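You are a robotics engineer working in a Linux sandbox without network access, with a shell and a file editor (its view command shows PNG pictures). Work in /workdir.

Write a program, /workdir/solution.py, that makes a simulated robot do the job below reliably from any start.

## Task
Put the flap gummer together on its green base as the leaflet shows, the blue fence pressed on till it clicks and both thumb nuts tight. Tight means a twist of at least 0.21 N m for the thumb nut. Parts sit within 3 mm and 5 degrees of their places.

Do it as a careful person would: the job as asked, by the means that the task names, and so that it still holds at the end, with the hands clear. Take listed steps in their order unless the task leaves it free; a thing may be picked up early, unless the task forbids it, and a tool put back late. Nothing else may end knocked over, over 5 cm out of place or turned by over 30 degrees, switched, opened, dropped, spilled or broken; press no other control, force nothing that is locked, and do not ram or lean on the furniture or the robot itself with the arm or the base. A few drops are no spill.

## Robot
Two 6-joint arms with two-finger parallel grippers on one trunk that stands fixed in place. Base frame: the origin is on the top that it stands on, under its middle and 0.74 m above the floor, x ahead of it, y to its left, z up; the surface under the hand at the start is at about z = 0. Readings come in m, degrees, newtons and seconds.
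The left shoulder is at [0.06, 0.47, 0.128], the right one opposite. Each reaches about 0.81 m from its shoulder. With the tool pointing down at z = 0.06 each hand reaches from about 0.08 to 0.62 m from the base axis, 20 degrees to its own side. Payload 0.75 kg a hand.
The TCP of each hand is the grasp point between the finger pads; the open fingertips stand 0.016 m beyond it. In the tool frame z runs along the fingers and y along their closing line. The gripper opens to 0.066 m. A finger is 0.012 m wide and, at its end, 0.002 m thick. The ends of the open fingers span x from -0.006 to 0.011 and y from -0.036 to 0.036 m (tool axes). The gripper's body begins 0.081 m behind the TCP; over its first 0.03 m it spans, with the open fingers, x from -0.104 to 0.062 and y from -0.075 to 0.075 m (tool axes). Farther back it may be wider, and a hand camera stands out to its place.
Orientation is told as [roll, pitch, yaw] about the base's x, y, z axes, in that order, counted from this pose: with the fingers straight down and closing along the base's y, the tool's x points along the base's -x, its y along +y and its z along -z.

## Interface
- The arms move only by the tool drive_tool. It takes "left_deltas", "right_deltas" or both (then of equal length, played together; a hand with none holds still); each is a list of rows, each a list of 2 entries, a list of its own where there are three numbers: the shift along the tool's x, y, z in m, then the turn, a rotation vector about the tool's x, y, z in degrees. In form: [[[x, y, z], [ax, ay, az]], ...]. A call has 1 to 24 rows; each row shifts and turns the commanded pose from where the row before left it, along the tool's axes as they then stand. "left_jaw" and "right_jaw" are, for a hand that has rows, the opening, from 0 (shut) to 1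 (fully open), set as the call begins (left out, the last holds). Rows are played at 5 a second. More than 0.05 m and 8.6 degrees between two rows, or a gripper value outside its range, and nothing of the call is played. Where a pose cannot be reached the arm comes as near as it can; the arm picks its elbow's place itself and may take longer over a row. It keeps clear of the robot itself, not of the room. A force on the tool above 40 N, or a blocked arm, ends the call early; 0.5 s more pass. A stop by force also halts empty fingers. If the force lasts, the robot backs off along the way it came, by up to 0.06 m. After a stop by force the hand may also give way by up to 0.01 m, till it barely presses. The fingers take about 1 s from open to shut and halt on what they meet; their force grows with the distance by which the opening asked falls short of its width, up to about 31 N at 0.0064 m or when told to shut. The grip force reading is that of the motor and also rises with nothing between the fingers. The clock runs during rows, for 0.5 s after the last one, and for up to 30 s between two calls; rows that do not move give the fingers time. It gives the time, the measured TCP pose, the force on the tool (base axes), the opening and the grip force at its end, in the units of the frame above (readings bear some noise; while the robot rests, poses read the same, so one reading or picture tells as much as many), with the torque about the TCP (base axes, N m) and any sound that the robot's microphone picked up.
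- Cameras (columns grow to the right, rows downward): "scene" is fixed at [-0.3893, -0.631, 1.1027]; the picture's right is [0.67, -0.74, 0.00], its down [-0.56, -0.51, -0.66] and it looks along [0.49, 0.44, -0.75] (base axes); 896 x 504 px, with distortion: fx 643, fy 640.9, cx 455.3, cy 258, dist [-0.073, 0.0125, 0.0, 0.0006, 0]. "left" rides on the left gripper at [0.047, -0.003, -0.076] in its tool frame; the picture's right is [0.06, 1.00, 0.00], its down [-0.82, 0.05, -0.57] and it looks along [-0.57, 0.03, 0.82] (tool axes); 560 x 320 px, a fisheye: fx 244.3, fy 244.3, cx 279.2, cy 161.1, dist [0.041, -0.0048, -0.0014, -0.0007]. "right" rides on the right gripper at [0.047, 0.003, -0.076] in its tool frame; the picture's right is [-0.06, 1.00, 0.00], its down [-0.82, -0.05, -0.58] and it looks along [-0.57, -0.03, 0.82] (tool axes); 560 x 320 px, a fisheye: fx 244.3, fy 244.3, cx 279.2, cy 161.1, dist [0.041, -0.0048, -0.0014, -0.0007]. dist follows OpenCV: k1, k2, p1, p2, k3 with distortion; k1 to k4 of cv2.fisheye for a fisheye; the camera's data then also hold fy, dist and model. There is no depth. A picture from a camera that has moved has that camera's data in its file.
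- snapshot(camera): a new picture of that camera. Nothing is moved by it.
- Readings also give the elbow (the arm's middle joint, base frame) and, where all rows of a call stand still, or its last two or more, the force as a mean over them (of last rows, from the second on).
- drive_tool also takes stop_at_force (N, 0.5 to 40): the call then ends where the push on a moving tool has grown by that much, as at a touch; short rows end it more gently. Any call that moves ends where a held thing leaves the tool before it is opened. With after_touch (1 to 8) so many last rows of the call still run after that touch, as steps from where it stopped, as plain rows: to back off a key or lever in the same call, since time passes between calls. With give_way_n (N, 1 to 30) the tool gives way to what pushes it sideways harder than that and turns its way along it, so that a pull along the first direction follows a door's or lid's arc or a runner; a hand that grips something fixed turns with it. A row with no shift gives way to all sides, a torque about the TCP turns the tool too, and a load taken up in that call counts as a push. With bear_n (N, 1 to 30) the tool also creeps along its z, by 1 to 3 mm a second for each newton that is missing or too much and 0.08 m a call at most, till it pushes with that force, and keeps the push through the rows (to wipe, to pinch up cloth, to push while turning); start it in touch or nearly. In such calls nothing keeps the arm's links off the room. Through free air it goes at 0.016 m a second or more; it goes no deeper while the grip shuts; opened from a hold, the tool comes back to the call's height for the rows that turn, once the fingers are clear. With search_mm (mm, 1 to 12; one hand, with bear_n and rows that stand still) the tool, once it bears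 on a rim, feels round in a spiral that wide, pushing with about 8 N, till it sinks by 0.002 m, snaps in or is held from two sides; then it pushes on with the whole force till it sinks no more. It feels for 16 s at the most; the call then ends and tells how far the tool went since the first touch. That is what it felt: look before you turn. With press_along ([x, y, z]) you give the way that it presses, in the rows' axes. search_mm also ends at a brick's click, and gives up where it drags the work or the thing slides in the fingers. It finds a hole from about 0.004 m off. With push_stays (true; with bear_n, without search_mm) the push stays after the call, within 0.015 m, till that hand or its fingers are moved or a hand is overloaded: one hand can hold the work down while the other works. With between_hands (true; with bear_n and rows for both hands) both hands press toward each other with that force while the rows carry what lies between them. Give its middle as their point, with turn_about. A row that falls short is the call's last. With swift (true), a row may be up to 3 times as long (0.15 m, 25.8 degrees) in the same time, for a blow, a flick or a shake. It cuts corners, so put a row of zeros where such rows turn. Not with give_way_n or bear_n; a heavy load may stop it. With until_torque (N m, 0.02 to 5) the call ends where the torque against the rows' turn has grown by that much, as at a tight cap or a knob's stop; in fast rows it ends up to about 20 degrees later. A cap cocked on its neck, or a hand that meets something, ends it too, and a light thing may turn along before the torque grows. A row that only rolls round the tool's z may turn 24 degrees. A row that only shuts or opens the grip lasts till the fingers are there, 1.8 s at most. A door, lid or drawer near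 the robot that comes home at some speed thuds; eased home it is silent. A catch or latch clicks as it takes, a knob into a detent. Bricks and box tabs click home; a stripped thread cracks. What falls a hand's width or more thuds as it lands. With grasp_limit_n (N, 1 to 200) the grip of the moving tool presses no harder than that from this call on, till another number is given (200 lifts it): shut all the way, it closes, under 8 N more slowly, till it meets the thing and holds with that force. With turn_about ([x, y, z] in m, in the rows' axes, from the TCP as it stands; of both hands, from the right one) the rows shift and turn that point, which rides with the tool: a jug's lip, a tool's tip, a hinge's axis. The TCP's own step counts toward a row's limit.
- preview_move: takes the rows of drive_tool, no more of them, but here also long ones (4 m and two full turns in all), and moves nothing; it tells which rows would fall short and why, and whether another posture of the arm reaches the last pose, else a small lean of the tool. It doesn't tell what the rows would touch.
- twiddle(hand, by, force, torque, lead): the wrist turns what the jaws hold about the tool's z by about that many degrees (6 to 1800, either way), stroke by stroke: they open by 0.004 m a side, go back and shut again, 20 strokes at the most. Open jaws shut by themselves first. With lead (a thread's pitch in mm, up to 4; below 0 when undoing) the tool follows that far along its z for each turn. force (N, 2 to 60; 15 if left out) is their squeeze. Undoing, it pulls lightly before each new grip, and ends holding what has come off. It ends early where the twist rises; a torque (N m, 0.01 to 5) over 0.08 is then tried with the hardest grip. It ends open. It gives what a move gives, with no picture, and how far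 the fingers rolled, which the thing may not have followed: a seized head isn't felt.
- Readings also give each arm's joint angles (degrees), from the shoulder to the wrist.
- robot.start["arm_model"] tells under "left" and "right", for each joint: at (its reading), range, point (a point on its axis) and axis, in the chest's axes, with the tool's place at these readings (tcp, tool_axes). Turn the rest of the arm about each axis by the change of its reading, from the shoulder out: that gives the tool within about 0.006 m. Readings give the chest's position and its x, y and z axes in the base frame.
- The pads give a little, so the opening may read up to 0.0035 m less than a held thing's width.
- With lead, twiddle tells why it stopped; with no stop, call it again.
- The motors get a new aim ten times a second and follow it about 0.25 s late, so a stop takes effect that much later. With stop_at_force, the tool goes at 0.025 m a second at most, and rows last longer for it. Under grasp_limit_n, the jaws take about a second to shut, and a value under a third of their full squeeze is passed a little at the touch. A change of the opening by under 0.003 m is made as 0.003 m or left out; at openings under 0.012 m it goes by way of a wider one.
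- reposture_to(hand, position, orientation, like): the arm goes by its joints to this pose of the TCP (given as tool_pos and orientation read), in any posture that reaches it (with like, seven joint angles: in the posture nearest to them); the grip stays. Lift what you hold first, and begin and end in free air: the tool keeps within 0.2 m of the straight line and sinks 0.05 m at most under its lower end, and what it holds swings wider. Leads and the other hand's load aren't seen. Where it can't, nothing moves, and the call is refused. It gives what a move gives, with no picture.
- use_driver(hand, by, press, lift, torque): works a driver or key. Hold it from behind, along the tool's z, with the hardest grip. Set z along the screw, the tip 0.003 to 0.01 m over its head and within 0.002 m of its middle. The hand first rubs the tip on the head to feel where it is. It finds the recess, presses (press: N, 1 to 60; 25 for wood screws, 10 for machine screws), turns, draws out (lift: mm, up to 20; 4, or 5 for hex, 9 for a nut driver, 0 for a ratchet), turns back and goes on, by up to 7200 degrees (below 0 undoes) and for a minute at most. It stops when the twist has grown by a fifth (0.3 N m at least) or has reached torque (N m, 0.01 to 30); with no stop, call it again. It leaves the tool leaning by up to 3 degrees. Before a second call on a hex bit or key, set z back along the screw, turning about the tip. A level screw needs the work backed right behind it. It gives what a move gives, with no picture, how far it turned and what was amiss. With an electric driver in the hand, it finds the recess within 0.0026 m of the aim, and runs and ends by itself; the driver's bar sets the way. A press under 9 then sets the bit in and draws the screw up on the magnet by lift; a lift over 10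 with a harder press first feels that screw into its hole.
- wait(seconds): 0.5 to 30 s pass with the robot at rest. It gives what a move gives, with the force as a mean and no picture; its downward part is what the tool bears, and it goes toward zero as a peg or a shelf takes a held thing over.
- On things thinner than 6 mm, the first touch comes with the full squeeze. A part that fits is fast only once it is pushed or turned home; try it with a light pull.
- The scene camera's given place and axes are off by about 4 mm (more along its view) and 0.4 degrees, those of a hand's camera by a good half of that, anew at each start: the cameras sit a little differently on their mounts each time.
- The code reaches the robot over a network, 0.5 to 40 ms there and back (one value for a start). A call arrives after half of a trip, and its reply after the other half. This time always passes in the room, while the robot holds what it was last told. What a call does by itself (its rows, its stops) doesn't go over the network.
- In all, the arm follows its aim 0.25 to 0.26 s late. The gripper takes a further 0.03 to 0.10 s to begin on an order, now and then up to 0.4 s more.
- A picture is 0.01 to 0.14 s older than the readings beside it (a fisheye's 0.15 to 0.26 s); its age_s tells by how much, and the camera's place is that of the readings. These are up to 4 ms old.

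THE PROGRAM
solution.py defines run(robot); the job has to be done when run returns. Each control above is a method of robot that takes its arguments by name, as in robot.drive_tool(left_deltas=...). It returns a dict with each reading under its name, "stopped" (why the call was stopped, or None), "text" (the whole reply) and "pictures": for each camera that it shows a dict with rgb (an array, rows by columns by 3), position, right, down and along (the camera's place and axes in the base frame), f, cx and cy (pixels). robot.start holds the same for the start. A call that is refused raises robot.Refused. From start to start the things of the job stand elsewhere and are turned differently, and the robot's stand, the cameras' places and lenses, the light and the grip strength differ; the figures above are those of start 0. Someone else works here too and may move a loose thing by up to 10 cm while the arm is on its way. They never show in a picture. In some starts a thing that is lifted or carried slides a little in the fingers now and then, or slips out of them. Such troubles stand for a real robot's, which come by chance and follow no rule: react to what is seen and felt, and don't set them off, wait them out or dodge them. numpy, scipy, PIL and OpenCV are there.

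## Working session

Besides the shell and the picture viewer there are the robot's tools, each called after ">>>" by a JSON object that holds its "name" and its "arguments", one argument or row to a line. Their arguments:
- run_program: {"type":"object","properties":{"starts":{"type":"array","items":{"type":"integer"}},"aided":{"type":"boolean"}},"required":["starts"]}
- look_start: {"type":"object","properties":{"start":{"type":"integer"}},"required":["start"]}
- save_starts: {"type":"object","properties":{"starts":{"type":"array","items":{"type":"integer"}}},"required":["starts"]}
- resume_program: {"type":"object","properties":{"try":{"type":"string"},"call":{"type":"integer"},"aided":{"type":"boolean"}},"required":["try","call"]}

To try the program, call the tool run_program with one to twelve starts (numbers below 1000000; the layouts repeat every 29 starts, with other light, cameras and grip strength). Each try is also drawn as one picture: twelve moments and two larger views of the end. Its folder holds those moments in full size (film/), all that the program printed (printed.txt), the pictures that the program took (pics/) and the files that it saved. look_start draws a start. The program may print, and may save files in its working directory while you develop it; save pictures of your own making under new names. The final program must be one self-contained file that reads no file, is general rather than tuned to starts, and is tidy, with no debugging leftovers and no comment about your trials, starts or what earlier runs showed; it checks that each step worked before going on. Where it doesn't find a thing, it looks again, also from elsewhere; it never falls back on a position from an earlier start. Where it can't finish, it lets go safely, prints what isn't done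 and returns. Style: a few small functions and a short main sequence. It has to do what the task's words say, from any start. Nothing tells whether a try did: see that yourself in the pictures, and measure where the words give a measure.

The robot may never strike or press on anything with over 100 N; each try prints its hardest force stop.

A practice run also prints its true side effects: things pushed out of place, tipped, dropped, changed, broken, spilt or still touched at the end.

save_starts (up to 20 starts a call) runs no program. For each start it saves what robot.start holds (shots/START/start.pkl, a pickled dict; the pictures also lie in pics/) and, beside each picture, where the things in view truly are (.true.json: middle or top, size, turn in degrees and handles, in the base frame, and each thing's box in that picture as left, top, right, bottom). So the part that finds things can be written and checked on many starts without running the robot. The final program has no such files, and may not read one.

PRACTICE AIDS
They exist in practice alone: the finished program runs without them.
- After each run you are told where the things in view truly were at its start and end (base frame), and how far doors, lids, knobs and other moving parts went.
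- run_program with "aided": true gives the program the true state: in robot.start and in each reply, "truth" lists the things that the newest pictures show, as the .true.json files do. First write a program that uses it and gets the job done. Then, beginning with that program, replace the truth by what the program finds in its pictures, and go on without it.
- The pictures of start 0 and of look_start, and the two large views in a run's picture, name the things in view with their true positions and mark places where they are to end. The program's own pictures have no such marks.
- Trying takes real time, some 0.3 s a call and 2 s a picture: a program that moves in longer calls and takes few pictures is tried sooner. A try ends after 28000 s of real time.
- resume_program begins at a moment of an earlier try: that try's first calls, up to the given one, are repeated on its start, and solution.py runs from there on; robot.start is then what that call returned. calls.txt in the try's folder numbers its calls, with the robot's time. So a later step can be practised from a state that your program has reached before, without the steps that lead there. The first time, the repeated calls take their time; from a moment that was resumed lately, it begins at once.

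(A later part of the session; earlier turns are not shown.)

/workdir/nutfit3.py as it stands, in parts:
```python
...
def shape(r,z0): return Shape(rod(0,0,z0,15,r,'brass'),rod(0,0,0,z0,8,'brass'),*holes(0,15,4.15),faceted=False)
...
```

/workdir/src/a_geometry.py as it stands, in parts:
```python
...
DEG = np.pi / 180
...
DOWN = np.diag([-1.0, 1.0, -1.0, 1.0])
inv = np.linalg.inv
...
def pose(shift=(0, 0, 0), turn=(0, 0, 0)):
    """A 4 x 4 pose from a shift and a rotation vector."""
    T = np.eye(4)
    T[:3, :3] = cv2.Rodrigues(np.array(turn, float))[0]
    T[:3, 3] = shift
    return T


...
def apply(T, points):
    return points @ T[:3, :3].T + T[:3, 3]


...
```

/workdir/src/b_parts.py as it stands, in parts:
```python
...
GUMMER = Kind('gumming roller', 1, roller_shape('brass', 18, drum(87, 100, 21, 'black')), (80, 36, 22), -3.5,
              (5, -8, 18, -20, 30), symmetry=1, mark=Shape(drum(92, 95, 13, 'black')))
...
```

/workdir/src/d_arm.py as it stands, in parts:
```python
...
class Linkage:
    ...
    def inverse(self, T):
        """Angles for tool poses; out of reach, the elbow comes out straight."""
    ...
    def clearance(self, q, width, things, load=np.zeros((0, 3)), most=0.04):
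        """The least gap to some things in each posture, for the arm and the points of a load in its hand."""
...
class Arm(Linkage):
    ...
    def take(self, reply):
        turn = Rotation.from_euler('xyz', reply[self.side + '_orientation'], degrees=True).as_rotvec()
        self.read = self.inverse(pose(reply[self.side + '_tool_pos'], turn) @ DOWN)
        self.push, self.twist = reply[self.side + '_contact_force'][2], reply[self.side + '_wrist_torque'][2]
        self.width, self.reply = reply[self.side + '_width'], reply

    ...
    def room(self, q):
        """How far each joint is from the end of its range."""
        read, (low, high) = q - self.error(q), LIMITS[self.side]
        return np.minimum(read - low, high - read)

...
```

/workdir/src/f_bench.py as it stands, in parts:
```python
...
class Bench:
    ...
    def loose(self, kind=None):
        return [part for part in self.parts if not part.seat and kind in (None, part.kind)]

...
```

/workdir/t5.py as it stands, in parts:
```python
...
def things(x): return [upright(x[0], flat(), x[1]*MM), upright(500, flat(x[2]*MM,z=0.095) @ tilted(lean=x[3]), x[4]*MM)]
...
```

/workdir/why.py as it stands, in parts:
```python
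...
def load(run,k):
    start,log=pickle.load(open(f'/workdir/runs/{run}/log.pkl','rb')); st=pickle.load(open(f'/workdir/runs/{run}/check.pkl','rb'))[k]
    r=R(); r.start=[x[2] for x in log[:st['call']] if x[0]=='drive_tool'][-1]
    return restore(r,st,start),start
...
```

>>> {"name": "run_program", "arguments": {
  "starts": [31,32,34,37,39,49],
  "aided": true
}}

```text
start 31: the program ran to its end; ended at 453 s after 292 calls; force stops 1, the hardest at 40 N; side effects: none; picture: runs/032_start31/film.png
truly, at the start (base frame, m): paste pan middle [0.418, 0.527, 0.011], turned 76.0 degrees; bearing block middle [0.1, 0.014, 0.018], turned -91.0 degrees; bearing block middle [0.15, 0.229, 0.018], turned 144.0 degrees; bearing block middle [0.168, -0.04, 0.018], turned -118.0 degrees; bearing block middle [0.412, -0.092, 0.018], turned 88.0 degrees; gumming roller middle [0.65, 0.426, 0.019], turned 49.0 degrees; rubber roller middle [0.263, 0.367, 0.018], turned -153.0 degrees; feed board middle [0.343, 0.667, 0.01], turned 22.0 degrees; delivery board middle [0.517, 0.565, 0.005], turned -96.0 degrees; bearing cap middle [0.484, -0.065, 0.008], turned -18.0 degrees; bearing cap middle [0.257, -0.007, 0.008], turned -99.0 degrees; tie bar middle [0.449, 0.299, 0.005], turned -107.0 degrees; paper fence middle [0.236, 0.072, 0.008], turned 4.0 degrees; thumb nut middle [0.154, 0.088, 0.008], turned -11.0 degrees; thumb nut middle [0.454, 0.067, 0.008], turned -129.0 degrees; letter a block middle [0.383, -0.42, 0.012], turned -88.0 degrees
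truly, at the end (base frame, m): paste pan middle [0.313, 0.199, 0.023], turned 90.0 degrees; bearing block middle [0.1, 0.014, 0.018], turned -91.0 degrees; bearing block middle [0.313, 0.272, 0.03], turned -90.0 degrees; bearing block middle [0.313, 0.128, 0.03], turned 90.0 degrees; bearing block middle [0.412, -0.092, 0.018], turned 88.0 degrees; gumming roller middle [0.644, 0.192, 0.028], turned -97.0 degrees; rubber roller middle [0.263, 0.367, 0.018], turned -153.0 degrees; feed board middle [0.343, 0.667, 0.01], turned 22.0 degrees; delivery board middle [0.517, 0.565, 0.005], turned -96.0 degrees; bearing cap middle [0.484, -0.065, 0.008], turned -18.0 degrees; bearing cap middle [0.257, -0.007, 0.008], turned -99.0 degrees; tie bar middle [0.412, 0.3, 0.005], turned -73.0 degrees; paper fence middle [0.236, 0.072, 0.008], turned 4.0 degrees; thumb nut middle [0.154, 0.088, 0.008], turned -11.0 degrees; letter a block middle [0.383, -0.42, 0.012], turned -88.0 degrees; letter e block middle [0.377, -0.355, 0.012], turned -92.0 degrees
ol passed its limit at 40 N (the readings are from after the stop); the commanded pose is now the measured one', 'stops so far': '1, the hardest at 40 N', 'stopped in row 14 (left hand)': 'the force on the tool passed its limit at 40 N (the readings are from after the stop); the commanded pose is now the measured one'}
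the left arm stopped: stopped in row 14 (left hand): the force on the tool passed its limit at 40 N (the readings are from after the stop); the commanded pose is now the measured one
no hand can take the gumming roller
no hand can take the gumming roller
no hand can take the gumming roller
no hand can take the gumming roller
no hand can take the gumming roller
giving up on the gumming roller; not done: fill gumming roller, fill feed board, fill delivery board, fill paper fence, fill bearing block, fill bearing block, fill rubber roller, fill bearing cap, fill bearing cap, fill tie bar, fill thumb nut, fill thumb nut, tighten thumb nut, tighten thumb nut
                                                                                                                                                                                                                                                                                                                                                                                                                                                                                                                                                                                                                                                                                                                                                                                                                                                                                                                                                                                                                                                                                                                                                                                                                                                                                                                                                                                                                                                                                                                                                            cpu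 65 calls 292

start 32: the program ran to its end; ended at 1260 s after 868 calls; force stops 0; side effects: none; picture: runs/032_start32/film.png
truly, at the start (base frame, m): paste pan middle [0.431, 0.348, 0.011], turned -67.0 degrees; bearing block middle [0.368, -0.224, 0.018], turned 123.0 degrees; bearing block middle [0.307, -0.134, 0.018], turned 129.0 degrees; bearing block middle [0.369, 0.199, 0.018], turned -146.0 degrees; bearing block middle [0.368, -0.285, 0.018], turned 97.0 degrees; gumming roller middle [0.254, 0.321, 0.03], turned -91.0 degrees; rubber roller middle [0.305, 0.503, 0.018], turned -4.0 degrees; feed board middle [0.07, 0.273, 0.01], turned -94.0 degrees; delivery board middle [0.476, 0.543, 0.005], turned 35.0 degrees; bearing cap middle [0.218, -0.157, 0.008], turned 69.0 degrees; bearing cap middle [0.451, -0.166, 0.008], turned 110.0 degrees; tie bar middle [0.599, 0.271, 0.005], turned -157.0 degrees; paper fence middle [0.118, -0.234, 0.008], turned -157.0 degrees; thumb nut middle [0.482, -0.092, 0.008], turned -122.0 degrees; thumb nut middle [0.467, 0.034, 0.008], turned -174.0 degrees; roller rest middle [0.29, 0.329, 0.018], turned -91.0 degrees
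truly, at the end (base frame, m): paste pan middle [0.313, 0.05, 0.023], turned -90.0 degrees; bearing block middle [0.312, 0.123, 0.067], turned 90.0 degrees; bearing block middle [0.313, -0.022, 0.067], turned -90.0 degrees; bearing block middle [0.313, 0.122, 0.03], turned -90.0 degrees; bearing block middle [0.312, -0.022, 0.03], turned -90.0 degrees; gumming roller middle [0.312, 0.041, 0.044], turned -90.0 degrees; rubber roller middle [0.312, 0.049, 0.08], turned -90.0 degrees; feed board middle [0.252, 0.049, 0.062], turned -90.0 degrees; delivery board middle [0.372, 0.05, 0.057], turned 90.0 degrees; bearing cap middle [0.312, 0.121, 0.093], turned -90.0 degrees; bearing cap middle [0.312, -0.022, 0.093], turned -90.0 degrees; tie bar middle [0.331, 0.05, 0.106], turned 90.0 degrees; paper fence middle [0.252, 0.107, 0.07], turned 90.0 degrees; thumb nut middle [0.331, -0.022, 0.118], turned -60.0 degrees; thumb nut middle [0.331, 0.122, 0.118], turned 56.0 degrees; letter g block middle [0.377, -0.375, 0.012], turned -83.0 degrees
1.8 -1.2 2.5 | 0.1 0.1 0.0]
 834 !! drive_tool F [-0.7, -1.9, -0.6] {'stopped': 'stopped in row 19 (right hand): the torque grew by the amount asked; the commanded pose is now the measured one', 'stopped in row 19 (right hand)': 'the torque grew by the amount asked; the commanded pose is now the measured one'}
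 835   stroke 87.0 0.0 0.0293 True
 836    opened [0.0 -0.0 0.1 | 0.0 0.0 -0.0] 0.0
 841 MOVE tighten nut right score 0 turn
 846    base 0.82 680 [0.6 0.2 -0.1 | -0.0 -0.3 -0.2]
 846    nut 0.77 [0.4 0.4 0.8 | -0.0 0.0 0.0] aim [-1.9 -2.8 34.2 | -0.0 0.1 -0.0]
 848    base 0.85 625 [-0.1 0.2 -0.1 | 0.1 -0.2 -0.1]
 848    nut 0.83 [0.6 0.4 0.9 | -0.0 0.0 0.0] aim [-1.5 0.7 19.6 | 0.1 -0.0 -0.0]
 850    base 0.83 578 [-0.6 -0.1 -0.1 | 0.1 -0.2 -0.0]
 850    nut 0.80 [0.7 0.5 0.8 | -0.0 0.0 -0.0] aim [-0.6 0.4 3.1 | -0.0 -0.0 0.0]
 861   twists [0.24 0.24 0.3  0.26 0.18 0.14 0.09 0.34 0.4 ] idle 0.06 w 0.0293  26.6
 862    opened [0.1 0.1 -0.1 | 0.0 -0.1 0.6] 0.1
                                                                                                                                                                                                                                                                                                                                                                                                                                                                                                                                                                                                                                                                                                                                                                                                                                                                                                                                                                                                                                                                                                                                                                                                                                                                                                                                                                                                                                                                                                                                                            cpu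 112 calls 868

start 34: the program ran to its end; ended at 1285 s after 910 calls; force stops 0; side effects: none; picture: runs/032_start34/film.png
truly, at the start (base frame, m): paste pan middle [0.113, 0.293, 0.011], turned -31.0 degrees; bearing block middle [0.1, 0.035, 0.018], turned -115.0 degrees; bearing block middle [0.435, 0.07, 0.018], turned 96.0 degrees; bearing block middle [0.436, 0.01, 0.018], turned 72.0 degrees; bearing block middle [0.315, -0.145, 0.018], turned -163.0 degrees; gumming roller middle [0.223, 0.322, 0.03], turned -92.0 degrees; rubber roller middle [0.301, 0.226, 0.018], turned 1.0 degrees; feed board middle [0.301, 0.503, 0.01], turned 34.0 degrees; delivery board middle [0.383, 0.277, 0.005], turned -83.0 degrees; bearing cap middle [0.446, -0.166, 0.008], turned 140.0 degrees; bearing cap middle [0.076, -0.239, 0.008], turned 25.0 degrees; tie bar middle [0.463, 0.221, 0.005], turned -93.0 degrees; paper fence middle [0.357, -0.207, 0.008], turned -59.0 degrees; thumb nut middle [0.136, -0.114, 0.008], turned 0.0 degrees; thumb nut middle [0.257, -0.222, 0.008], turned 139.0 degrees; roller rest middle [0.259, 0.33, 0.018], turned -92.0 degrees
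truly, at the end (base frame, m): paste pan middle [0.263, 0.05, 0.023], turned -90.0 degrees; bearing block middle [0.262, -0.022, 0.067], turned 90.0 degrees; bearing block middle [0.262, 0.122, 0.03], turned 90.0 degrees; bearing block middle [0.262, 0.123, 0.067], turned -90.0 degrees; bearing block middle [0.262, -0.022, 0.03], turned 90.0 degrees; gumming roller middle [0.262, 0.041, 0.044], turned -90.0 degrees; rubber roller middle [0.261, 0.049, 0.08], turned 90.0 degrees; feed board middle [0.202, 0.05, 0.062], turned -90.0 degrees; delivery board middle [0.323, 0.05, 0.057], turned -90.0 degrees; bearing cap middle [0.263, 0.122, 0.093], turned 90.0 degrees; bearing cap middle [0.262, -0.022, 0.093], turned 90.0 degrees; tie bar middle [0.281, 0.05, 0.106], turned -90.0 degrees; paper fence middle [0.202, 0.108, 0.07], turned -90.0 degrees; thumb nut middle [0.281, -0.022, 0.118], turned 145.0 degrees; thumb nut middle [0.281, 0.122, 0.118], turned -157.0 degrees; letter g block middle [0.327, -0.375, 0.012], turned -83.0 degrees
 0.0 0.0] aim [-1.1 1.1 0.0 | 0.4 0.1 0.0]
 880 !! drive_tool F [0.0, 2.7, 2.6] {'stopped': 'stopped in row 18 (right hand): the torque grew by the amount asked; the commanded pose is now the measured one', 'stopped in row 18 (right hand)': 'the torque grew by the amount asked; the commanded pose is now the measured one'}
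 881   stroke 78.0 0.02 0.0292 True
 882    opened [0.9 -1.1 -0.2 | 0.3 0.2 -0.0] 0.1
 887 MOVE tighten nut right score 0 turn
 892    base 0.81 628 [-0.9 -0.1 -0.4 | 0.1 0.3 -0.1]
 892    nut 0.84 [-0.0 0.6 0.7 | -0.0 0.0 -0.0] aim [-2.3 -1.1 32.8 | -0.1 -0.1 0.0]
 894    base 0.77 529 [-0.5 -1.5 -1.1 | -0.0 0.4 -0.2]
 894    nut 0.69 [-0.1 0.4 0.6 | -0.0 -0.0 -0.0] aim [-0.9 1.0 15.1 | 0.3 -0.1 -0.0]
 896    base 0.79 519 [-0.8 -0.5 -0.7 | 0.2 0.4 -0.1]
 896    nut 0.72 [-0.1 0.4 0.2 | -0.0 0.0 -0.0] aim [-0.2 0.5 2.1 | -0.1 -0.1 0.0]
 903   twists [0.11 0.25 0.27 0.33 0.37] idle 0.05 w 0.0292  25.2
 904    opened [0.0 -0.1 0.2 | 0.1 -0.1 1.2] 0.0
                                                                                                                                                                                                                                                                                                                                                                                                                                                                                                                                                                                                                                                                                                                                                                                                                                                                                                                                                                                                                                                                                                                                                                                                                                                                                                                                                                                                                                                                                                                                                            cpu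 119 calls 910

start 37: the program ran to its end; ended at 1210 s after 842 calls; force stops 0; side effects: none; picture: runs/032_start37/film.png
truly, at the start (base frame, m): paste pan middle [0.41, 0.5, 0.011], turned -32.0 degrees; bearing block middle [0.257, -0.199, 0.018], turned -37.0 degrees; bearing block middle [0.38, -0.097, 0.018], turned -124.0 degrees; bearing block middle [0.495, -0.263, 0.018], turned 111.0 degrees; bearing block middle [0.31, -0.303, 0.018], turned -103.0 degrees; gumming roller middle [0.063, 0.167, 0.019], turned 104.0 degrees; rubber roller middle [0.426, 0.15, 0.018], turned 138.0 degrees; feed board middle [0.485, 0.381, 0.01], turned 2.0 degrees; delivery board middle [0.593, 0.499, 0.005], turned -111.0 degrees; bearing cap middle [0.175, -0.219, 0.008], turned -80.0 degrees; bearing cap middle [0.345, -0.234, 0.008], turned -7.0 degrees; tie bar middle [0.442, 0.231, 0.005], turned -72.0 degrees; paper fence middle [0.149, 0.006, 0.008], turned -40.0 degrees; thumb nut middle [0.48, -0.194, 0.008], turned -163.0 degrees; thumb nut middle [0.258, -0.116, 0.008], turned -137.0 degrees; roller rest middle [0.282, 0.335, 0.018], turned -90.0 degrees
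truly, at the end (base frame, m): paste pan middle [0.313, 0.049, 0.023], turned -90.0 degrees; bearing block middle [0.312, 0.122, 0.067], turned -90.0 degrees; bearing block middle [0.312, -0.022, 0.067], turned 90.0 degrees; bearing block middle [0.312, 0.122, 0.03], turned -90.0 degrees; bearing block middle [0.312, -0.022, 0.03], turned 90.0 degrees; gumming roller middle [0.313, 0.041, 0.044], turned -90.0 degrees; rubber roller middle [0.312, 0.05, 0.08], turned 90.0 degrees; feed board middle [0.252, 0.049, 0.062], turned -91.0 degrees; delivery board middle [0.372, 0.05, 0.057], turned -90.0 degrees; bearing cap middle [0.312, 0.122, 0.093], turned -90.0 degrees; bearing cap middle [0.313, -0.022, 0.093], turned -90.0 degrees; tie bar middle [0.331, 0.05, 0.106], turned -90.0 degrees; paper fence middle [0.253, 0.107, 0.07], turned -90.0 degrees; thumb nut middle [0.331, -0.022, 0.118], turned -19.0 degrees; thumb nut middle [0.331, 0.122, 0.118], turned -7.0 degrees; letter g block middle [0.377, -0.375, 0.012], turned -83.0 degrees
.4 0.4 0.0]
 807 !! drive_tool F [0.9, 2.0, 1.3] {'stopped': 'stopped in row 19 (right hand): the torque grew by the amount asked; the commanded pose is now the measured one', 'stopped in row 19 (right hand)': 'the torque grew by the amount asked; the commanded pose is now the measured one'}
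 808   stroke 86.0 0.01 0.0294 True
 809    opened [0.2 -0.1 -0.0 | 0.0 -0.0 0.0] 0.1
 814 MOVE tighten nut right score 0 turn
 819    base 0.80 617 [-1.4 -1.7 -0.4 | -0.3 0.0 -0.2]
 819    nut 0.81 [0.5 -0.1 -0.2 | 0.0 0.0 -0.0] aim [-3.1 -1.3 33.3 | 0.1 -0.1 -0.0]
 821    base 0.79 549 [-0.4 0.1 -0.0 | -0.1 -0.1 0.1]
 821    nut 0.70 [0.3 -0.4 -0.8 | 0.0 0.0 -0.0] aim [-0.4 -1.0 18.6 | -0.3 -0.2 0.0]
 823    base 0.76 478 [-1.0 -0.2 -0.2 | -0.0 -0.0 0.0]
 823    nut 0.74 [0.8 -0.2 -0.1 | 0.0 0.1 -0.0] aim [-0.0 -0.2 -0.7 | -0.0 -0.0 0.0]
 834   twists [0.14 0.03 0.   0.17 0.24 0.28 0.25 0.28 0.29 0.22] idle 0.08 w 0.03 slip 23.0
 835    opened [-1.1 1.4 0.4 | -0.4 -0.3 0.5] 0.0
                                                                                                                                                                                                                                                                                                                                                                                                                                                                                                                                                                                                                                                                                                                                                                                                                                                                                                                                                                                                                                                                                                                                                                                                                                                                                                                                                                                                                                                                                                                                                            cpu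 112 calls 842

start 39: the program ran to its end; ended at 1212 s after 824 calls; force stops 0; side effects: none; picture: runs/032_start39/film.png
truly, at the start (base frame, m): paste pan middle [0.365, 0.412, 0.011], turned -110.0 degrees; bearing block middle [0.379, 0.266, 0.018], turned 37.0 degrees; bearing block middle [0.121, 0.016, 0.018], turned 168.0 degrees; bearing block middle [0.14, 0.147, 0.018], turned -143.0 degrees; bearing block middle [0.264, -0.031, 0.018], turned 25.0 degrees; gumming roller middle [0.191, 0.324, 0.019], turned 159.0 degrees; rubber roller middle [0.551, 0.359, 0.018], turned -174.0 degrees; feed board middle [0.377, 0.561, 0.01], turned -90.0 degrees; delivery board middle [0.519, 0.518, 0.005], turned -120.0 degrees; bearing cap middle [0.345, -0.02, 0.008], turned 12.0 degrees; bearing cap middle [0.429, -0.024, 0.008], turned -153.0 degrees; tie bar middle [0.45, 0.329, 0.005], turned -93.0 degrees; paper fence middle [0.277, -0.296, 0.008], turned -172.0 degrees; thumb nut middle [0.347, -0.178, 0.008], turned 158.0 degrees; thumb nut middle [0.393, 0.098, 0.008], turned -56.0 degrees; leaflet middle [0.516, -0.47, 0.133], turned -90.0 degrees
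truly, at the end (base frame, m): paste pan middle [0.262, 0.149, 0.023], turned -90.0 degrees; bearing block middle [0.262, 0.222, 0.03], turned -90.0 degrees; bearing block middle [0.262, 0.078, 0.067], turned 90.0 degrees; bearing block middle [0.261, 0.078, 0.03], turned 90.0 degrees; bearing block middle [0.262, 0.222, 0.067], turned -90.0 degrees; gumming roller middle [0.262, 0.141, 0.044], turned -90.0 degrees; rubber roller middle [0.262, 0.149, 0.08], turned -90.0 degrees; feed board middle [0.202, 0.149, 0.062], turned -90.0 degrees; delivery board middle [0.322, 0.15, 0.057], turned -90.0 degrees; bearing cap middle [0.262, 0.222, 0.093], turned -90.0 degrees; bearing cap middle [0.262, 0.078, 0.093], turned 90.0 degrees; tie bar middle [0.281, 0.15, 0.106], turned -90.0 degrees; paper fence middle [0.202, 0.207, 0.07], turned 90.0 degrees; thumb nut middle [0.281, 0.078, 0.118], turned -19.0 degrees; thumb nut middle [0.281, 0.222, 0.118], turned 10.0 degrees; letter e block middle [0.327, -0.405, 0.012], turned -92.0 degrees
 0.0 0.0 0.0] aim [-1.3 1.4 -1.0 | 0.3 0.0 0.0]
 792 !! drive_tool F [0.1, 0.3, -0.3] {'stopped': 'stopped in row 19 (left hand): the torque grew by the amount asked; the commanded pose is now the measured one', 'stopped in row 19 (left hand)': 'the torque grew by the amount asked; the commanded pose is now the measured one'}
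 793   stroke 91.0 -0.02 0.0299 True
 794    opened [-0.0 0.2 0.0 | -0.0 -0.0 0.2] 0.0
 799 MOVE tighten nut left score 0 turn
 804    base 0.73 518 [0.7 -0.3 -0.4 | -0.1 -0.3 -0.1]
 804    nut 0.85 [0.0 0.0 -0.2 | 0.0 0.0 0.0] aim [0.7 -0.2 28.3 | 0.5 0.6 0.0]
 806    base 0.67 464 [-0.2 0.9 -1.2 | 0.2 -0.1 0.1]
 806    nut 0.75 [-0.1 0.0 0.1 | 0.0 0.0 0.0] aim [-0.1 -0.3 19.7 | 0.4 0.3 0.0]
 808    base 0.69 456 [0.2 0.8 -0.4 | 0.2 -0.1 0.1]
 808    nut 0.74 [-0.1 -0.1 0.2 | 0.0 0.0 0.0] aim [0.4 -0.7 -0.6 | 0.3 0.3 0.0]
 816   twists [0.13 0.1  0.01 0.19 0.19 0.34 0.33] idle 0.05 w 0.0296  24.9
 817    opened [1.5 2.1 1.4 | -0.3 -0.1 0.5] 0.2
                                                                                                                                                                                                                                                                                                                                                                                                                                                                                                                                                                                                                                                                                                                                                                                                                                                                                                                                                                                                                                                                                                                                                                                                                                                                                                                                                                                                                                                                                                                                                            cpu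 110 calls 824

start 49: the program ran to its end; ended at 1352 s after 914 calls; force stops 0; side effects: none; picture: runs/032_start49/film.png
truly, at the start (base frame, m): paste pan middle [0.42, 0.26, 0.011], turned 162.0 degrees; bearing block middle [0.423, 0.089, 0.018], turned -166.0 degrees; bearing block middle [0.19, -0.213, 0.018], turned -175.0 degrees; bearing block middle [0.42, -0.059, 0.018], turned -124.0 degrees; bearing block middle [0.009, -0.193, 0.018], turned -73.0 degrees; gumming roller middle [0.046, 0.252, 0.019], turned 90.0 degrees; rubber roller middle [0.179, 0.003, 0.03], turned -159.0 degrees; feed board middle [0.388, 0.398, 0.01], turned -80.0 degrees; delivery board middle [0.468, 0.408, 0.005], turned -91.0 degrees; bearing cap middle [0.465, -0.316, 0.008], turned 52.0 degrees; bearing cap middle [0.369, -0.272, 0.008], turned 167.0 degrees; tie bar middle [0.529, 0.349, 0.005], turned -92.0 degrees; paper fence middle [0.408, -0.195, 0.008], turned 56.0 degrees; thumb nut middle [0.282, -0.186, 0.008], turned -173.0 degrees; thumb nut middle [0.14, -0.146, 0.008], turned -43.0 degrees; roller rest middle [0.232, 0.285, 0.018], turned -90.0 degrees
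truly, at the end (base frame, m): bearing block middle [0.262, 0.072, 0.03], turned -90.0 degrees; bearing block middle [0.262, -0.072, 0.03], turned 90.0 degrees; bearing block middle [0.261, 0.072, 0.067], turned 90.0 degrees; bearing block middle [0.261, -0.072, 0.067], turned -90.0 degrees; gumming roller middle [0.262, -0.008, 0.044], turned -90.0 degrees; rubber roller middle [0.261, 0.001, 0.08], turned -90.0 degrees; feed board middle [0.202, 0.0, 0.062], turned -90.0 degrees; delivery board middle [0.322, 0.0, 0.057], turned -90.0 degrees; bearing cap middle [0.263, -0.071, 0.093], turned -90.0 degrees; bearing cap middle [0.262, 0.072, 0.093], turned -90.0 degrees; tie bar middle [0.281, 0.001, 0.106], turned -90.0 degrees; paper fence middle [0.203, 0.058, 0.07], turned -90.0 degrees; thumb nut middle [0.281, 0.072, 0.118], turned 22.0 degrees; thumb nut middle [0.281, -0.072, 0.118], turned -143.0 degrees; letter g block middle [0.327, -0.425, 0.012], turned -83.0 degrees; letter f block middle [0.333, -0.49, 0.012], turned -92.0 degrees
.0 -0.0] aim [-2.0 0.8 -0.8 | -0.1 -0.1 0.0]
 883 !! drive_tool F [1.1, 2.4, 1.0] {'stopped': 'stopped in row 19 (right hand): the torque grew by the amount asked; the commanded pose is now the measured one', 'stopped in row 19 (right hand)': 'the torque grew by the amount asked; the commanded pose is now the measured one'}
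 884   stroke 90.0 0.01 0.0299 True
 885    opened [-0.2 -0.2 -0.0 | 0.1 -0.1 0.3] 0.0
 890 MOVE tighten nut right score 0 turn
 895    base 0.81 620 [-0.0 -0.2 -1.0 | -0.2 -0.1 -0.1]
 895    nut 0.83 [0.7 -0.4 1.3 | 0.0 0.0 0.0] aim [-0.4 -2.2 27.3 | 0.7 0.7 0.0]
 897    base 0.80 578 [-0.7 0.1 -0.8 | -0.1 0.0 0.1]
 897    nut 0.73 [0.3 -0.4 0.3 | 0.0 0.0 0.0] aim [0.3 -0.5 19.5 | 0.2 0.3 0.0]
 899    base 0.80 519 [-1.1 0.4 -0.7 | -0.0 0.1 0.1]
 899    nut 0.72 [0.6 -0.5 0.6 | 0.0 0.0 0.0] aim [1.3 -0.8 0.1 | 0.2 0.3 0.0]
 907   twists [0.11 0.02 0.12 0.2  0.24 0.37 0.4 ] idle 0.06 w 0.0292  32.9
 908    opened [-1.3 1.0 0.5 | -0.3 -0.3 1.3] 0.1
                                                                                                                                                                                                                                                                                                                                                                                                                                                                                                                                                                                                                                                                                                                                                                                                                                                                                                                                                                                                                                                                                                                                                                                                                                                                                                                                                                                                                                                                                                                                                            cpu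 134 calls 914
```

```bash
cd /workdir; python ins.py 032_start31 | cut -c1-220; grep -h '\*\*\*' <(python ins.py 032) | cut -c1-150; grep -A14 'MOVE gumming' runs/032_start31/printed.txt | cut -c1-200 | head -60
```

```text
== 032_start31
96 pan l -2.0 seat ^ ^ ^ d(0.8,0.5) v0.2 | base 0.89 part 1.00 0.88 112 [-0.6 -0.6 -0.4 | -0.1 -0.2 0.1]
125 bloc l -1.7 seat ^ ^ d(1.0,-0.7) v95.6 S c(0.7,-1.3,73.7) v0.7 | base 0.88 part 0.74 0.73 88 [0.4 -0.5 0.2 | -0.1 0.2 -0.5]
162 bloc l -2.4 seat ^ ^ d(-0.3,-1.2) v0.6 | base 0.85 part 0.81 0.77 96 [0.4 -0.0 -0.4 | 0.0 0.2 0.2]
197 gumm l -1.9 seat ^
   *** the left arm stopped: stopped in row 14 (left hand): the force on the tool passed its limit at 40 N (the readi
   *** no hand can take the gumming roller
   *** no hand can take the gumming roller
   *** no hand can take the gumming roller
   *** no hand can take the gumming roller
   *** no hand can take the gumming roller
   *** giving up on the gumming roller; not done: fill gumming roller, fill feed board, fill delivery board, fill pap
   *** cpu 65 calls 292
   *** the left arm stopped: stopped in row 14 (left hand): the force on the tool passed its limit at 40 N (the readi
   *** no hand can take the gumming roller
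   *** no hand can take the gumming roller
   *** no hand can take the gumming roller
   *** no hand can take the gumming roller
   *** no hand can take the gumming roller
   *** giving up on the gumming roller; not done: fill gumming roller, fill feed board, fill delivery board, fill pap
   *** cpu 65 calls 292
   *** cpu 112 calls 868
   *** cpu 119 calls 910
   *** cpu 112 calls 842
   *** cpu 110 calls 824
   *** the thumb nut is not where it was
   *** cpu 134 calls 914
 197 MOVE gumming roller left score -1.9 seat grip [9.0 0.0 12.6 | 0.0 6.0 0.0] from [651.5 417.1 18.1 | 1.6 -3.3 50.3] to [314.8 198.8 43.5 | -0.0 -0.0 -90.6]
 201    follow 0.83 0.96 197 [-1.8 -2.4 -7.8 | 0.5 -0.4 -1.0]
 203    follow 0.88 0.90 247 [-0.8 0.7 2.5 | -1.0 1.0 -0.1]
 205    follow 0.86 0.85 265 [-0.2 -0.1 1.2 | 0.1 0.3 -0.0]
 205       trim [ 0.    0.    0.   -0.5  -0.26  0.15] [ 1.1 -1.1  0.7  0.1]
 206       trim [ 0.    0.    0.   -0.06 -0.08 -0.05] [ 0.3 -0.1  0.1  0.1]
 207    grasp miss [-0.5 0.0 0.2 | -0.0 -0.1 -0.1]
 208    width 35.3 [-0.1 0.0 0.0 | 0.0 0.0 0.0]
 210    held 0.95 263 [0.7 0.3 -1.0 | -0.1 0.7 0.3]
 214    held 0.76 192 [1.7 0.1 -2.0 | -0.0 -0.4 0.1]
 214    base 0.62 146 [-0.6 -0.4 -1.5 | -0.0 0.3 -0.0]
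 214   over entry [-2.9 6.4 102.7 | 2.2 -2.0 0.6]
 215 !! drive_tool F [2.5, -0.3, 0.8] {'stopped': 'stopped in row 14 (left hand): the force on the tool passed its limit at 40 N (the readings are from after the stop); the commanded pose is now the m
the left arm stopped: stopped in row 14 (left hand): the force on the tool passed its limit at 40 N (the readings are from after the stop); the commanded pose is now the measured one
no hand can take the gumming roller
```

View /workdir/runs/032_start31/film.png

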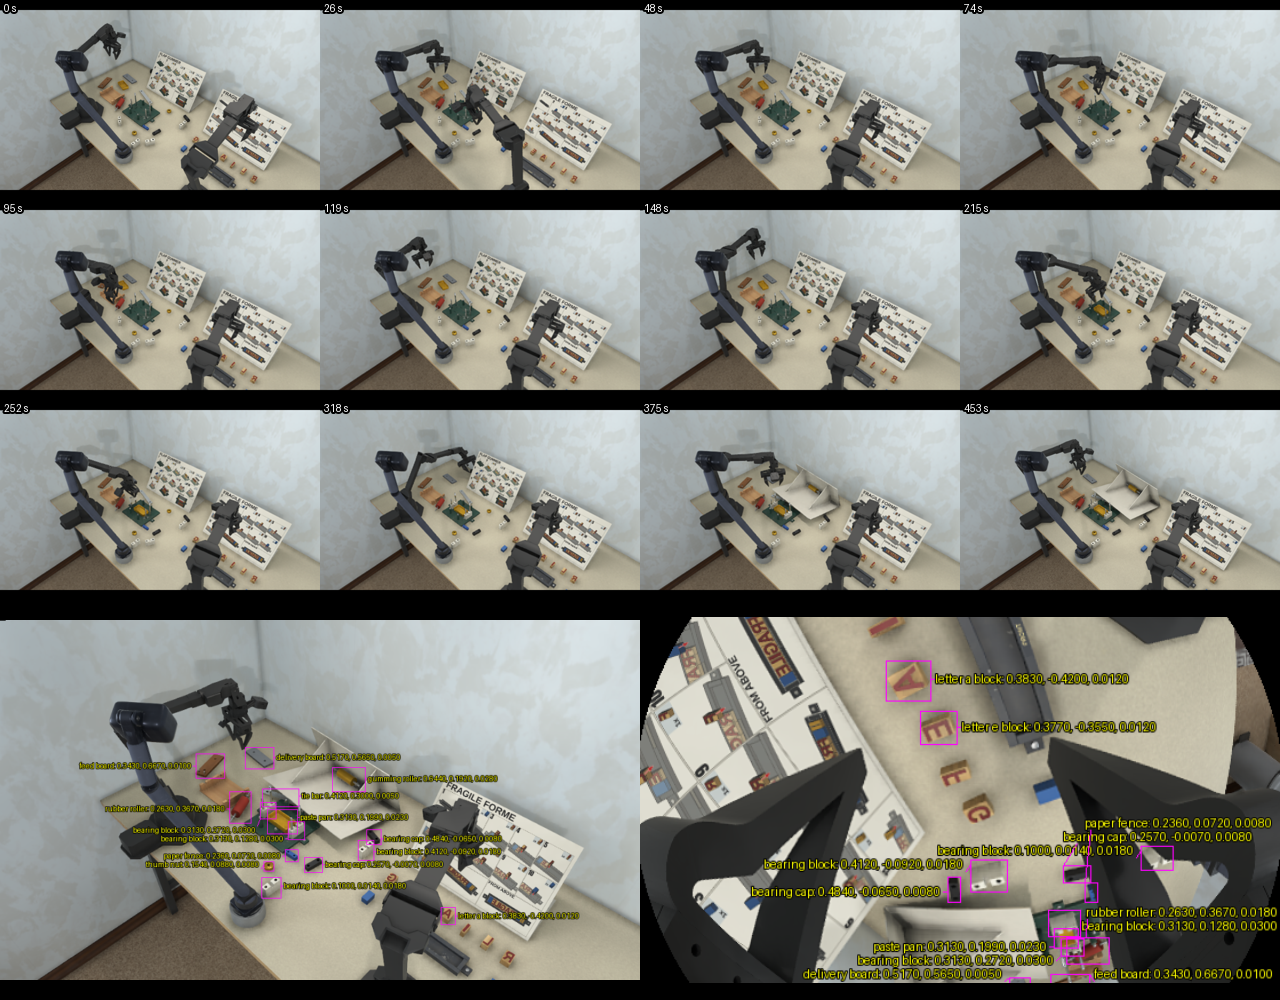

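```bash
cd /workdir && python why.py 032_start31 3; sed -n '205,218p' runs/032_start31/calls.txt | cut -c1-160; python - <<'E'
import pickle,numpy as np
st,log=pickle.load(open('/workdir/runs/032_start31/log.pkl','rb'))
seen=set()
for n,(name,kw,r) in enumerate(log):
    if isinstance(r,dict):
        for t in r.get('truth') or []:
            if 'leaf' in t['name'] or 'card' in t['name'] or 'stand' in t['name']:
                k=(t['name'],tuple(t['centre']),t['yaw'],t['tilt'],tuple(t['size']))
                if k not in seen: seen.add(k); print(n+1,k)
        if 207<=n+1<=216 and 'left_tool_pos' in r: print(n+1,name,r['left_tool_pos'],r['left_orientation'],r['left_contact_force'],r.get('heard'),len(kw.get('left_deltas',[])))
E
```

```text
corner [0.755 0.795] sheets [(array([ 0.475, -0.41 ]), -2), (array([ 0.475, -0.41 ]), -2), (array([0.55, 0.17]), 2), (array([0.55, 0.17]), 2)]
   0 gumming roller [651.5 417.1 18.1 | 1.6 -3.3 50.3]
left [-1.3 -0.1  0.5  1.5 -2.4 -2.   0.1] all -1.9 none -0.6
   blocked by 8 None [0.55 0.17 0.  ] -1.9
right [ 0.   0.4 -0.4 -0.3  1.  -2.2  0. ] all -inf none -inf
205 321.7 s snapshot
206 322.7 s drive_tool
207 323.5 s drive_tool
208 324.8 s drive_tool
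209 326.7 s drive_tool
210 326.7 s snapshot
211 327.5 s reposture_to
212 333.4 s drive_tool
213 334.6 s drive_tool
214 334.6 s snapshot
215 338.3 s drive_tool
216 339.0 s reposture_to
217 341.0 s drive_tool
218 343.1 s drive_tool
8 ('leaflet', (0.633, 0.172, 0.133), -89.0, 0, (0.42, 0.193, 0.265))
207 drive_tool [0.6485, 0.4307, 0.0288] [-26.3, 4.3, 45.5] [-3.7, -0.5, 0.7] None 1
208 drive_tool [0.6487, 0.431, 0.0285] [-26.3, 4.2, 45.5] [0.8, 1.5, 5.1] None 2
209 drive_tool [0.6447, 0.4322, 0.0813] [-25.2, 4.7, 45.4] [-0.2, 0.8, -6.3] None 7
211 reposture_to [0.6445, 0.4326, 0.0808] [-25.0, 4.7, 45.3] [3.9, -0.8, -1.9] None 0
212 ('leaflet', (0.431, 0.169, 0.097), -95.0, 90, (0.42, 0.193, 0.265))
212 drive_tool [0.2967, 0.216, 0.2275] [-2.7, 5.0, -89.6] [-0.2, 0.0, -1.1] None 24
213 ('leaflet', (0.445, 0.166, 0.101), -94.0, 96, (0.42, 0.193, 0.265))
213 drive_tool [0.3192, 0.198, 0.1696] [-0.8, 4.9, -90.3] [4.3, -0.1, 15.2] None 3
215 ('leaflet', (0.471, 0.161, 0.093), -94.0, 99, (0.42, 0.193, 0.265))
215 drive_tool [0.3428, 0.1968, 0.1325] [3.4, 3.2, -88.2] [2.5, -0.3, 0.8] None 16
216 ('leaflet', (0.471, 0.161, 0.092), -94.0, 98, (0.42, 0.193, 0.265))
216 reposture_to [0.3429, 0.1967, 0.1332] [3.4, 3.1, -88.2] [-1.3, 0.4, 1.6] None 0
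217 ('leaflet', (0.47, 0.16, 0.088), -96.0, 95, (0.42, 0.193, 0.265))
218 ('leaflet', (0.47, 0.159, 0.087), -96.0, 94, (0.42, 0.193, 0.265))
```

View /workdir/v/a.png

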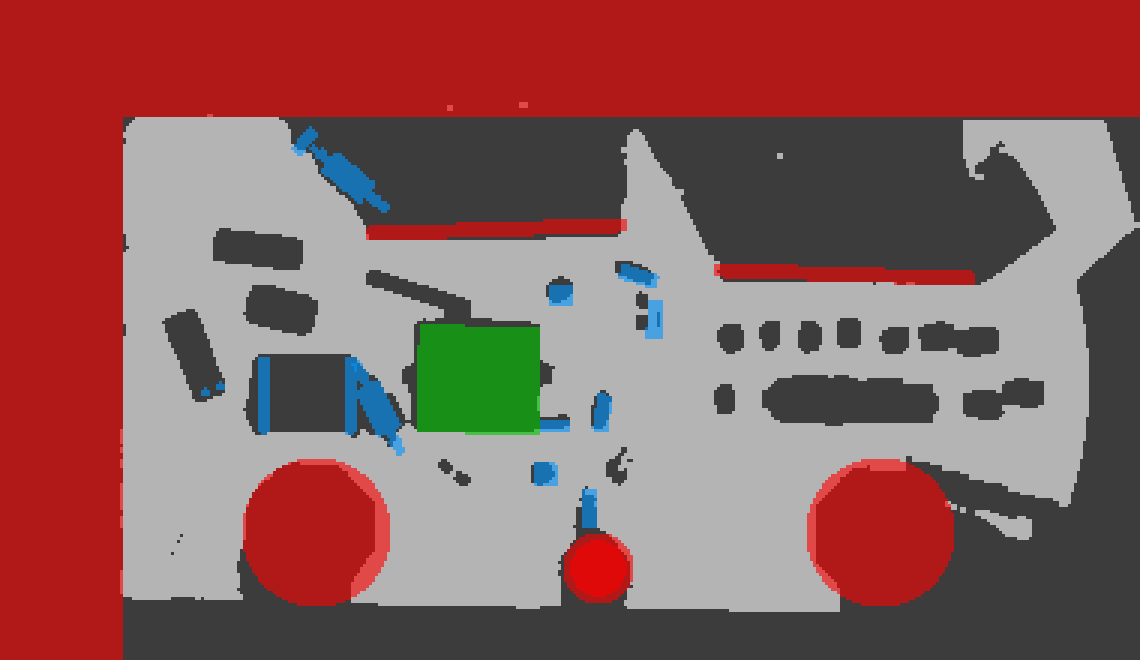

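```bash
cd /workdir && grep -n -i -A3 'sheet\|STAND' src_old7/e_room.py | head -30; python ins.py 020_start2 | grep gumm | cut -c1-200; grep -A12 'MOVE gumming' runs/020_start2/printed.txt | cut -c1-170; cat > t8.py <<'E'
from why import *
b,start=load('032_start31',3)
st,log=pickle.load(open('/workdir/runs/032_start31/log.pkl','rb'))
arm=b.arms[0]; arm.take(log[210][2]); part=b.loose(GUMMER)[0]
held=inv(GUMMER.grips[0]); 
G=pose((9e-3,0,12.6e-3),(0,6*DEG,0))@DOWN; held=inv(G)
T=arm.tool
sheet=b.room.things[-2:]
for n in (211,212):
  for row in log[n][1]['left_deltas']:
    T=T@pose(row[0],np.array(row[1])*DEG)
    dots=apply(T@held,GUMMER.shape.dots)
    print((T[:3,3]*1e3).round(),'load gap %.1f'%(clearance(dots[None],0,sheet[:1])[0]*1e3),'arm gap %.1f'%(arm.clearance(arm.inverse(T)[None],.035,sheet[:1])[0]*1e3),(apply(T@held,np.array([-.083,0,0]))*1e3).round())
E
python t8.py | head -14; python - <<'E'
import cv2
im=cv2.imread(sorted(__import__('glob').glob('/workdir/runs/032_start31/film/*'))[-1]); print(im.shape)
h,w=im.shape[:2]
cv2.imwrite('/workdir/v/a.png',cv2.resize(im[int(h*.2):int(h*.65),int(w*.35):int(w*.7)],None,fx=3,fy=3,interpolation=cv2.INTER_CUBIC))
E
```

```text
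14:    """A chart of where the table is bare, and the walls, leaflets and parts of the robot that stand on it."""
15-
16-    CELL = 5 * MM
17-
--
55:        sheet = Shape(box(0, 100, -212, 212, 0, 305, 'white'))
56:        return [Thing(sheet, flat(*at, yaw) @ tilted(lean=26)) for at, yaw in zip(self.cells[peaks], turn[peaks])]
57-
58-    def room_at(self, points):
59-        """How far these points are from anything but bare table."""
   *** no hand can take the gumming roller
   *** no hand can take the gumming roller
   *** no hand can take the gumming roller
   *** no hand can take the gumming roller
   *** no hand can take the gumming roller
   *** no hand can take the gumming roller
   *** giving up on the gumming roller; not done: fill gumming roller, fill feed board, fill delivery board, fill pap
[640. 426. 114.] load gap -6.7 arm gap 5.0 [584. 353.  99.]
[628. 426. 150.] load gap -2.7 arm gap 12.9 [572. 354. 135.]
[614. 426. 185.] load gap 6.5 arm gap 18.2 [558. 354. 170.]
[598. 427. 219.] load gap 28.3 arm gap 37.4 [542. 354. 203.]
[579. 427. 251.] load gap 40.0 arm gap 40.0 [523. 355. 235.]
[565. 407. 249.] load gap 40.0 arm gap 40.0 [501. 342. 230.]
[549. 389. 246.] load gap 31.1 arm gap 40.0 [478. 332. 225.]
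[532. 371. 243.] load gap 23.2 arm gap 40.0 [456. 323. 221.]
[519. 352. 242.] load gap 34.4 arm gap 40.0 [437. 315. 218.]
[505. 334. 241.] load gap 40.0 arm gap 40.0 [419. 309. 216.]
[490. 317. 241.] load gap 40.0 arm gap 40.0 [402. 305. 214.]
[475. 301. 241.] load gap 40.0 arm gap 40.0 [386. 302. 213.]
[459. 287. 240.] load gap 40.0 arm gap 40.0 [371. 300. 212.]
[443. 274. 240.] load gap 40.0 arm gap 40.0 [358. 299. 212.]
(400, 640, 3)
```

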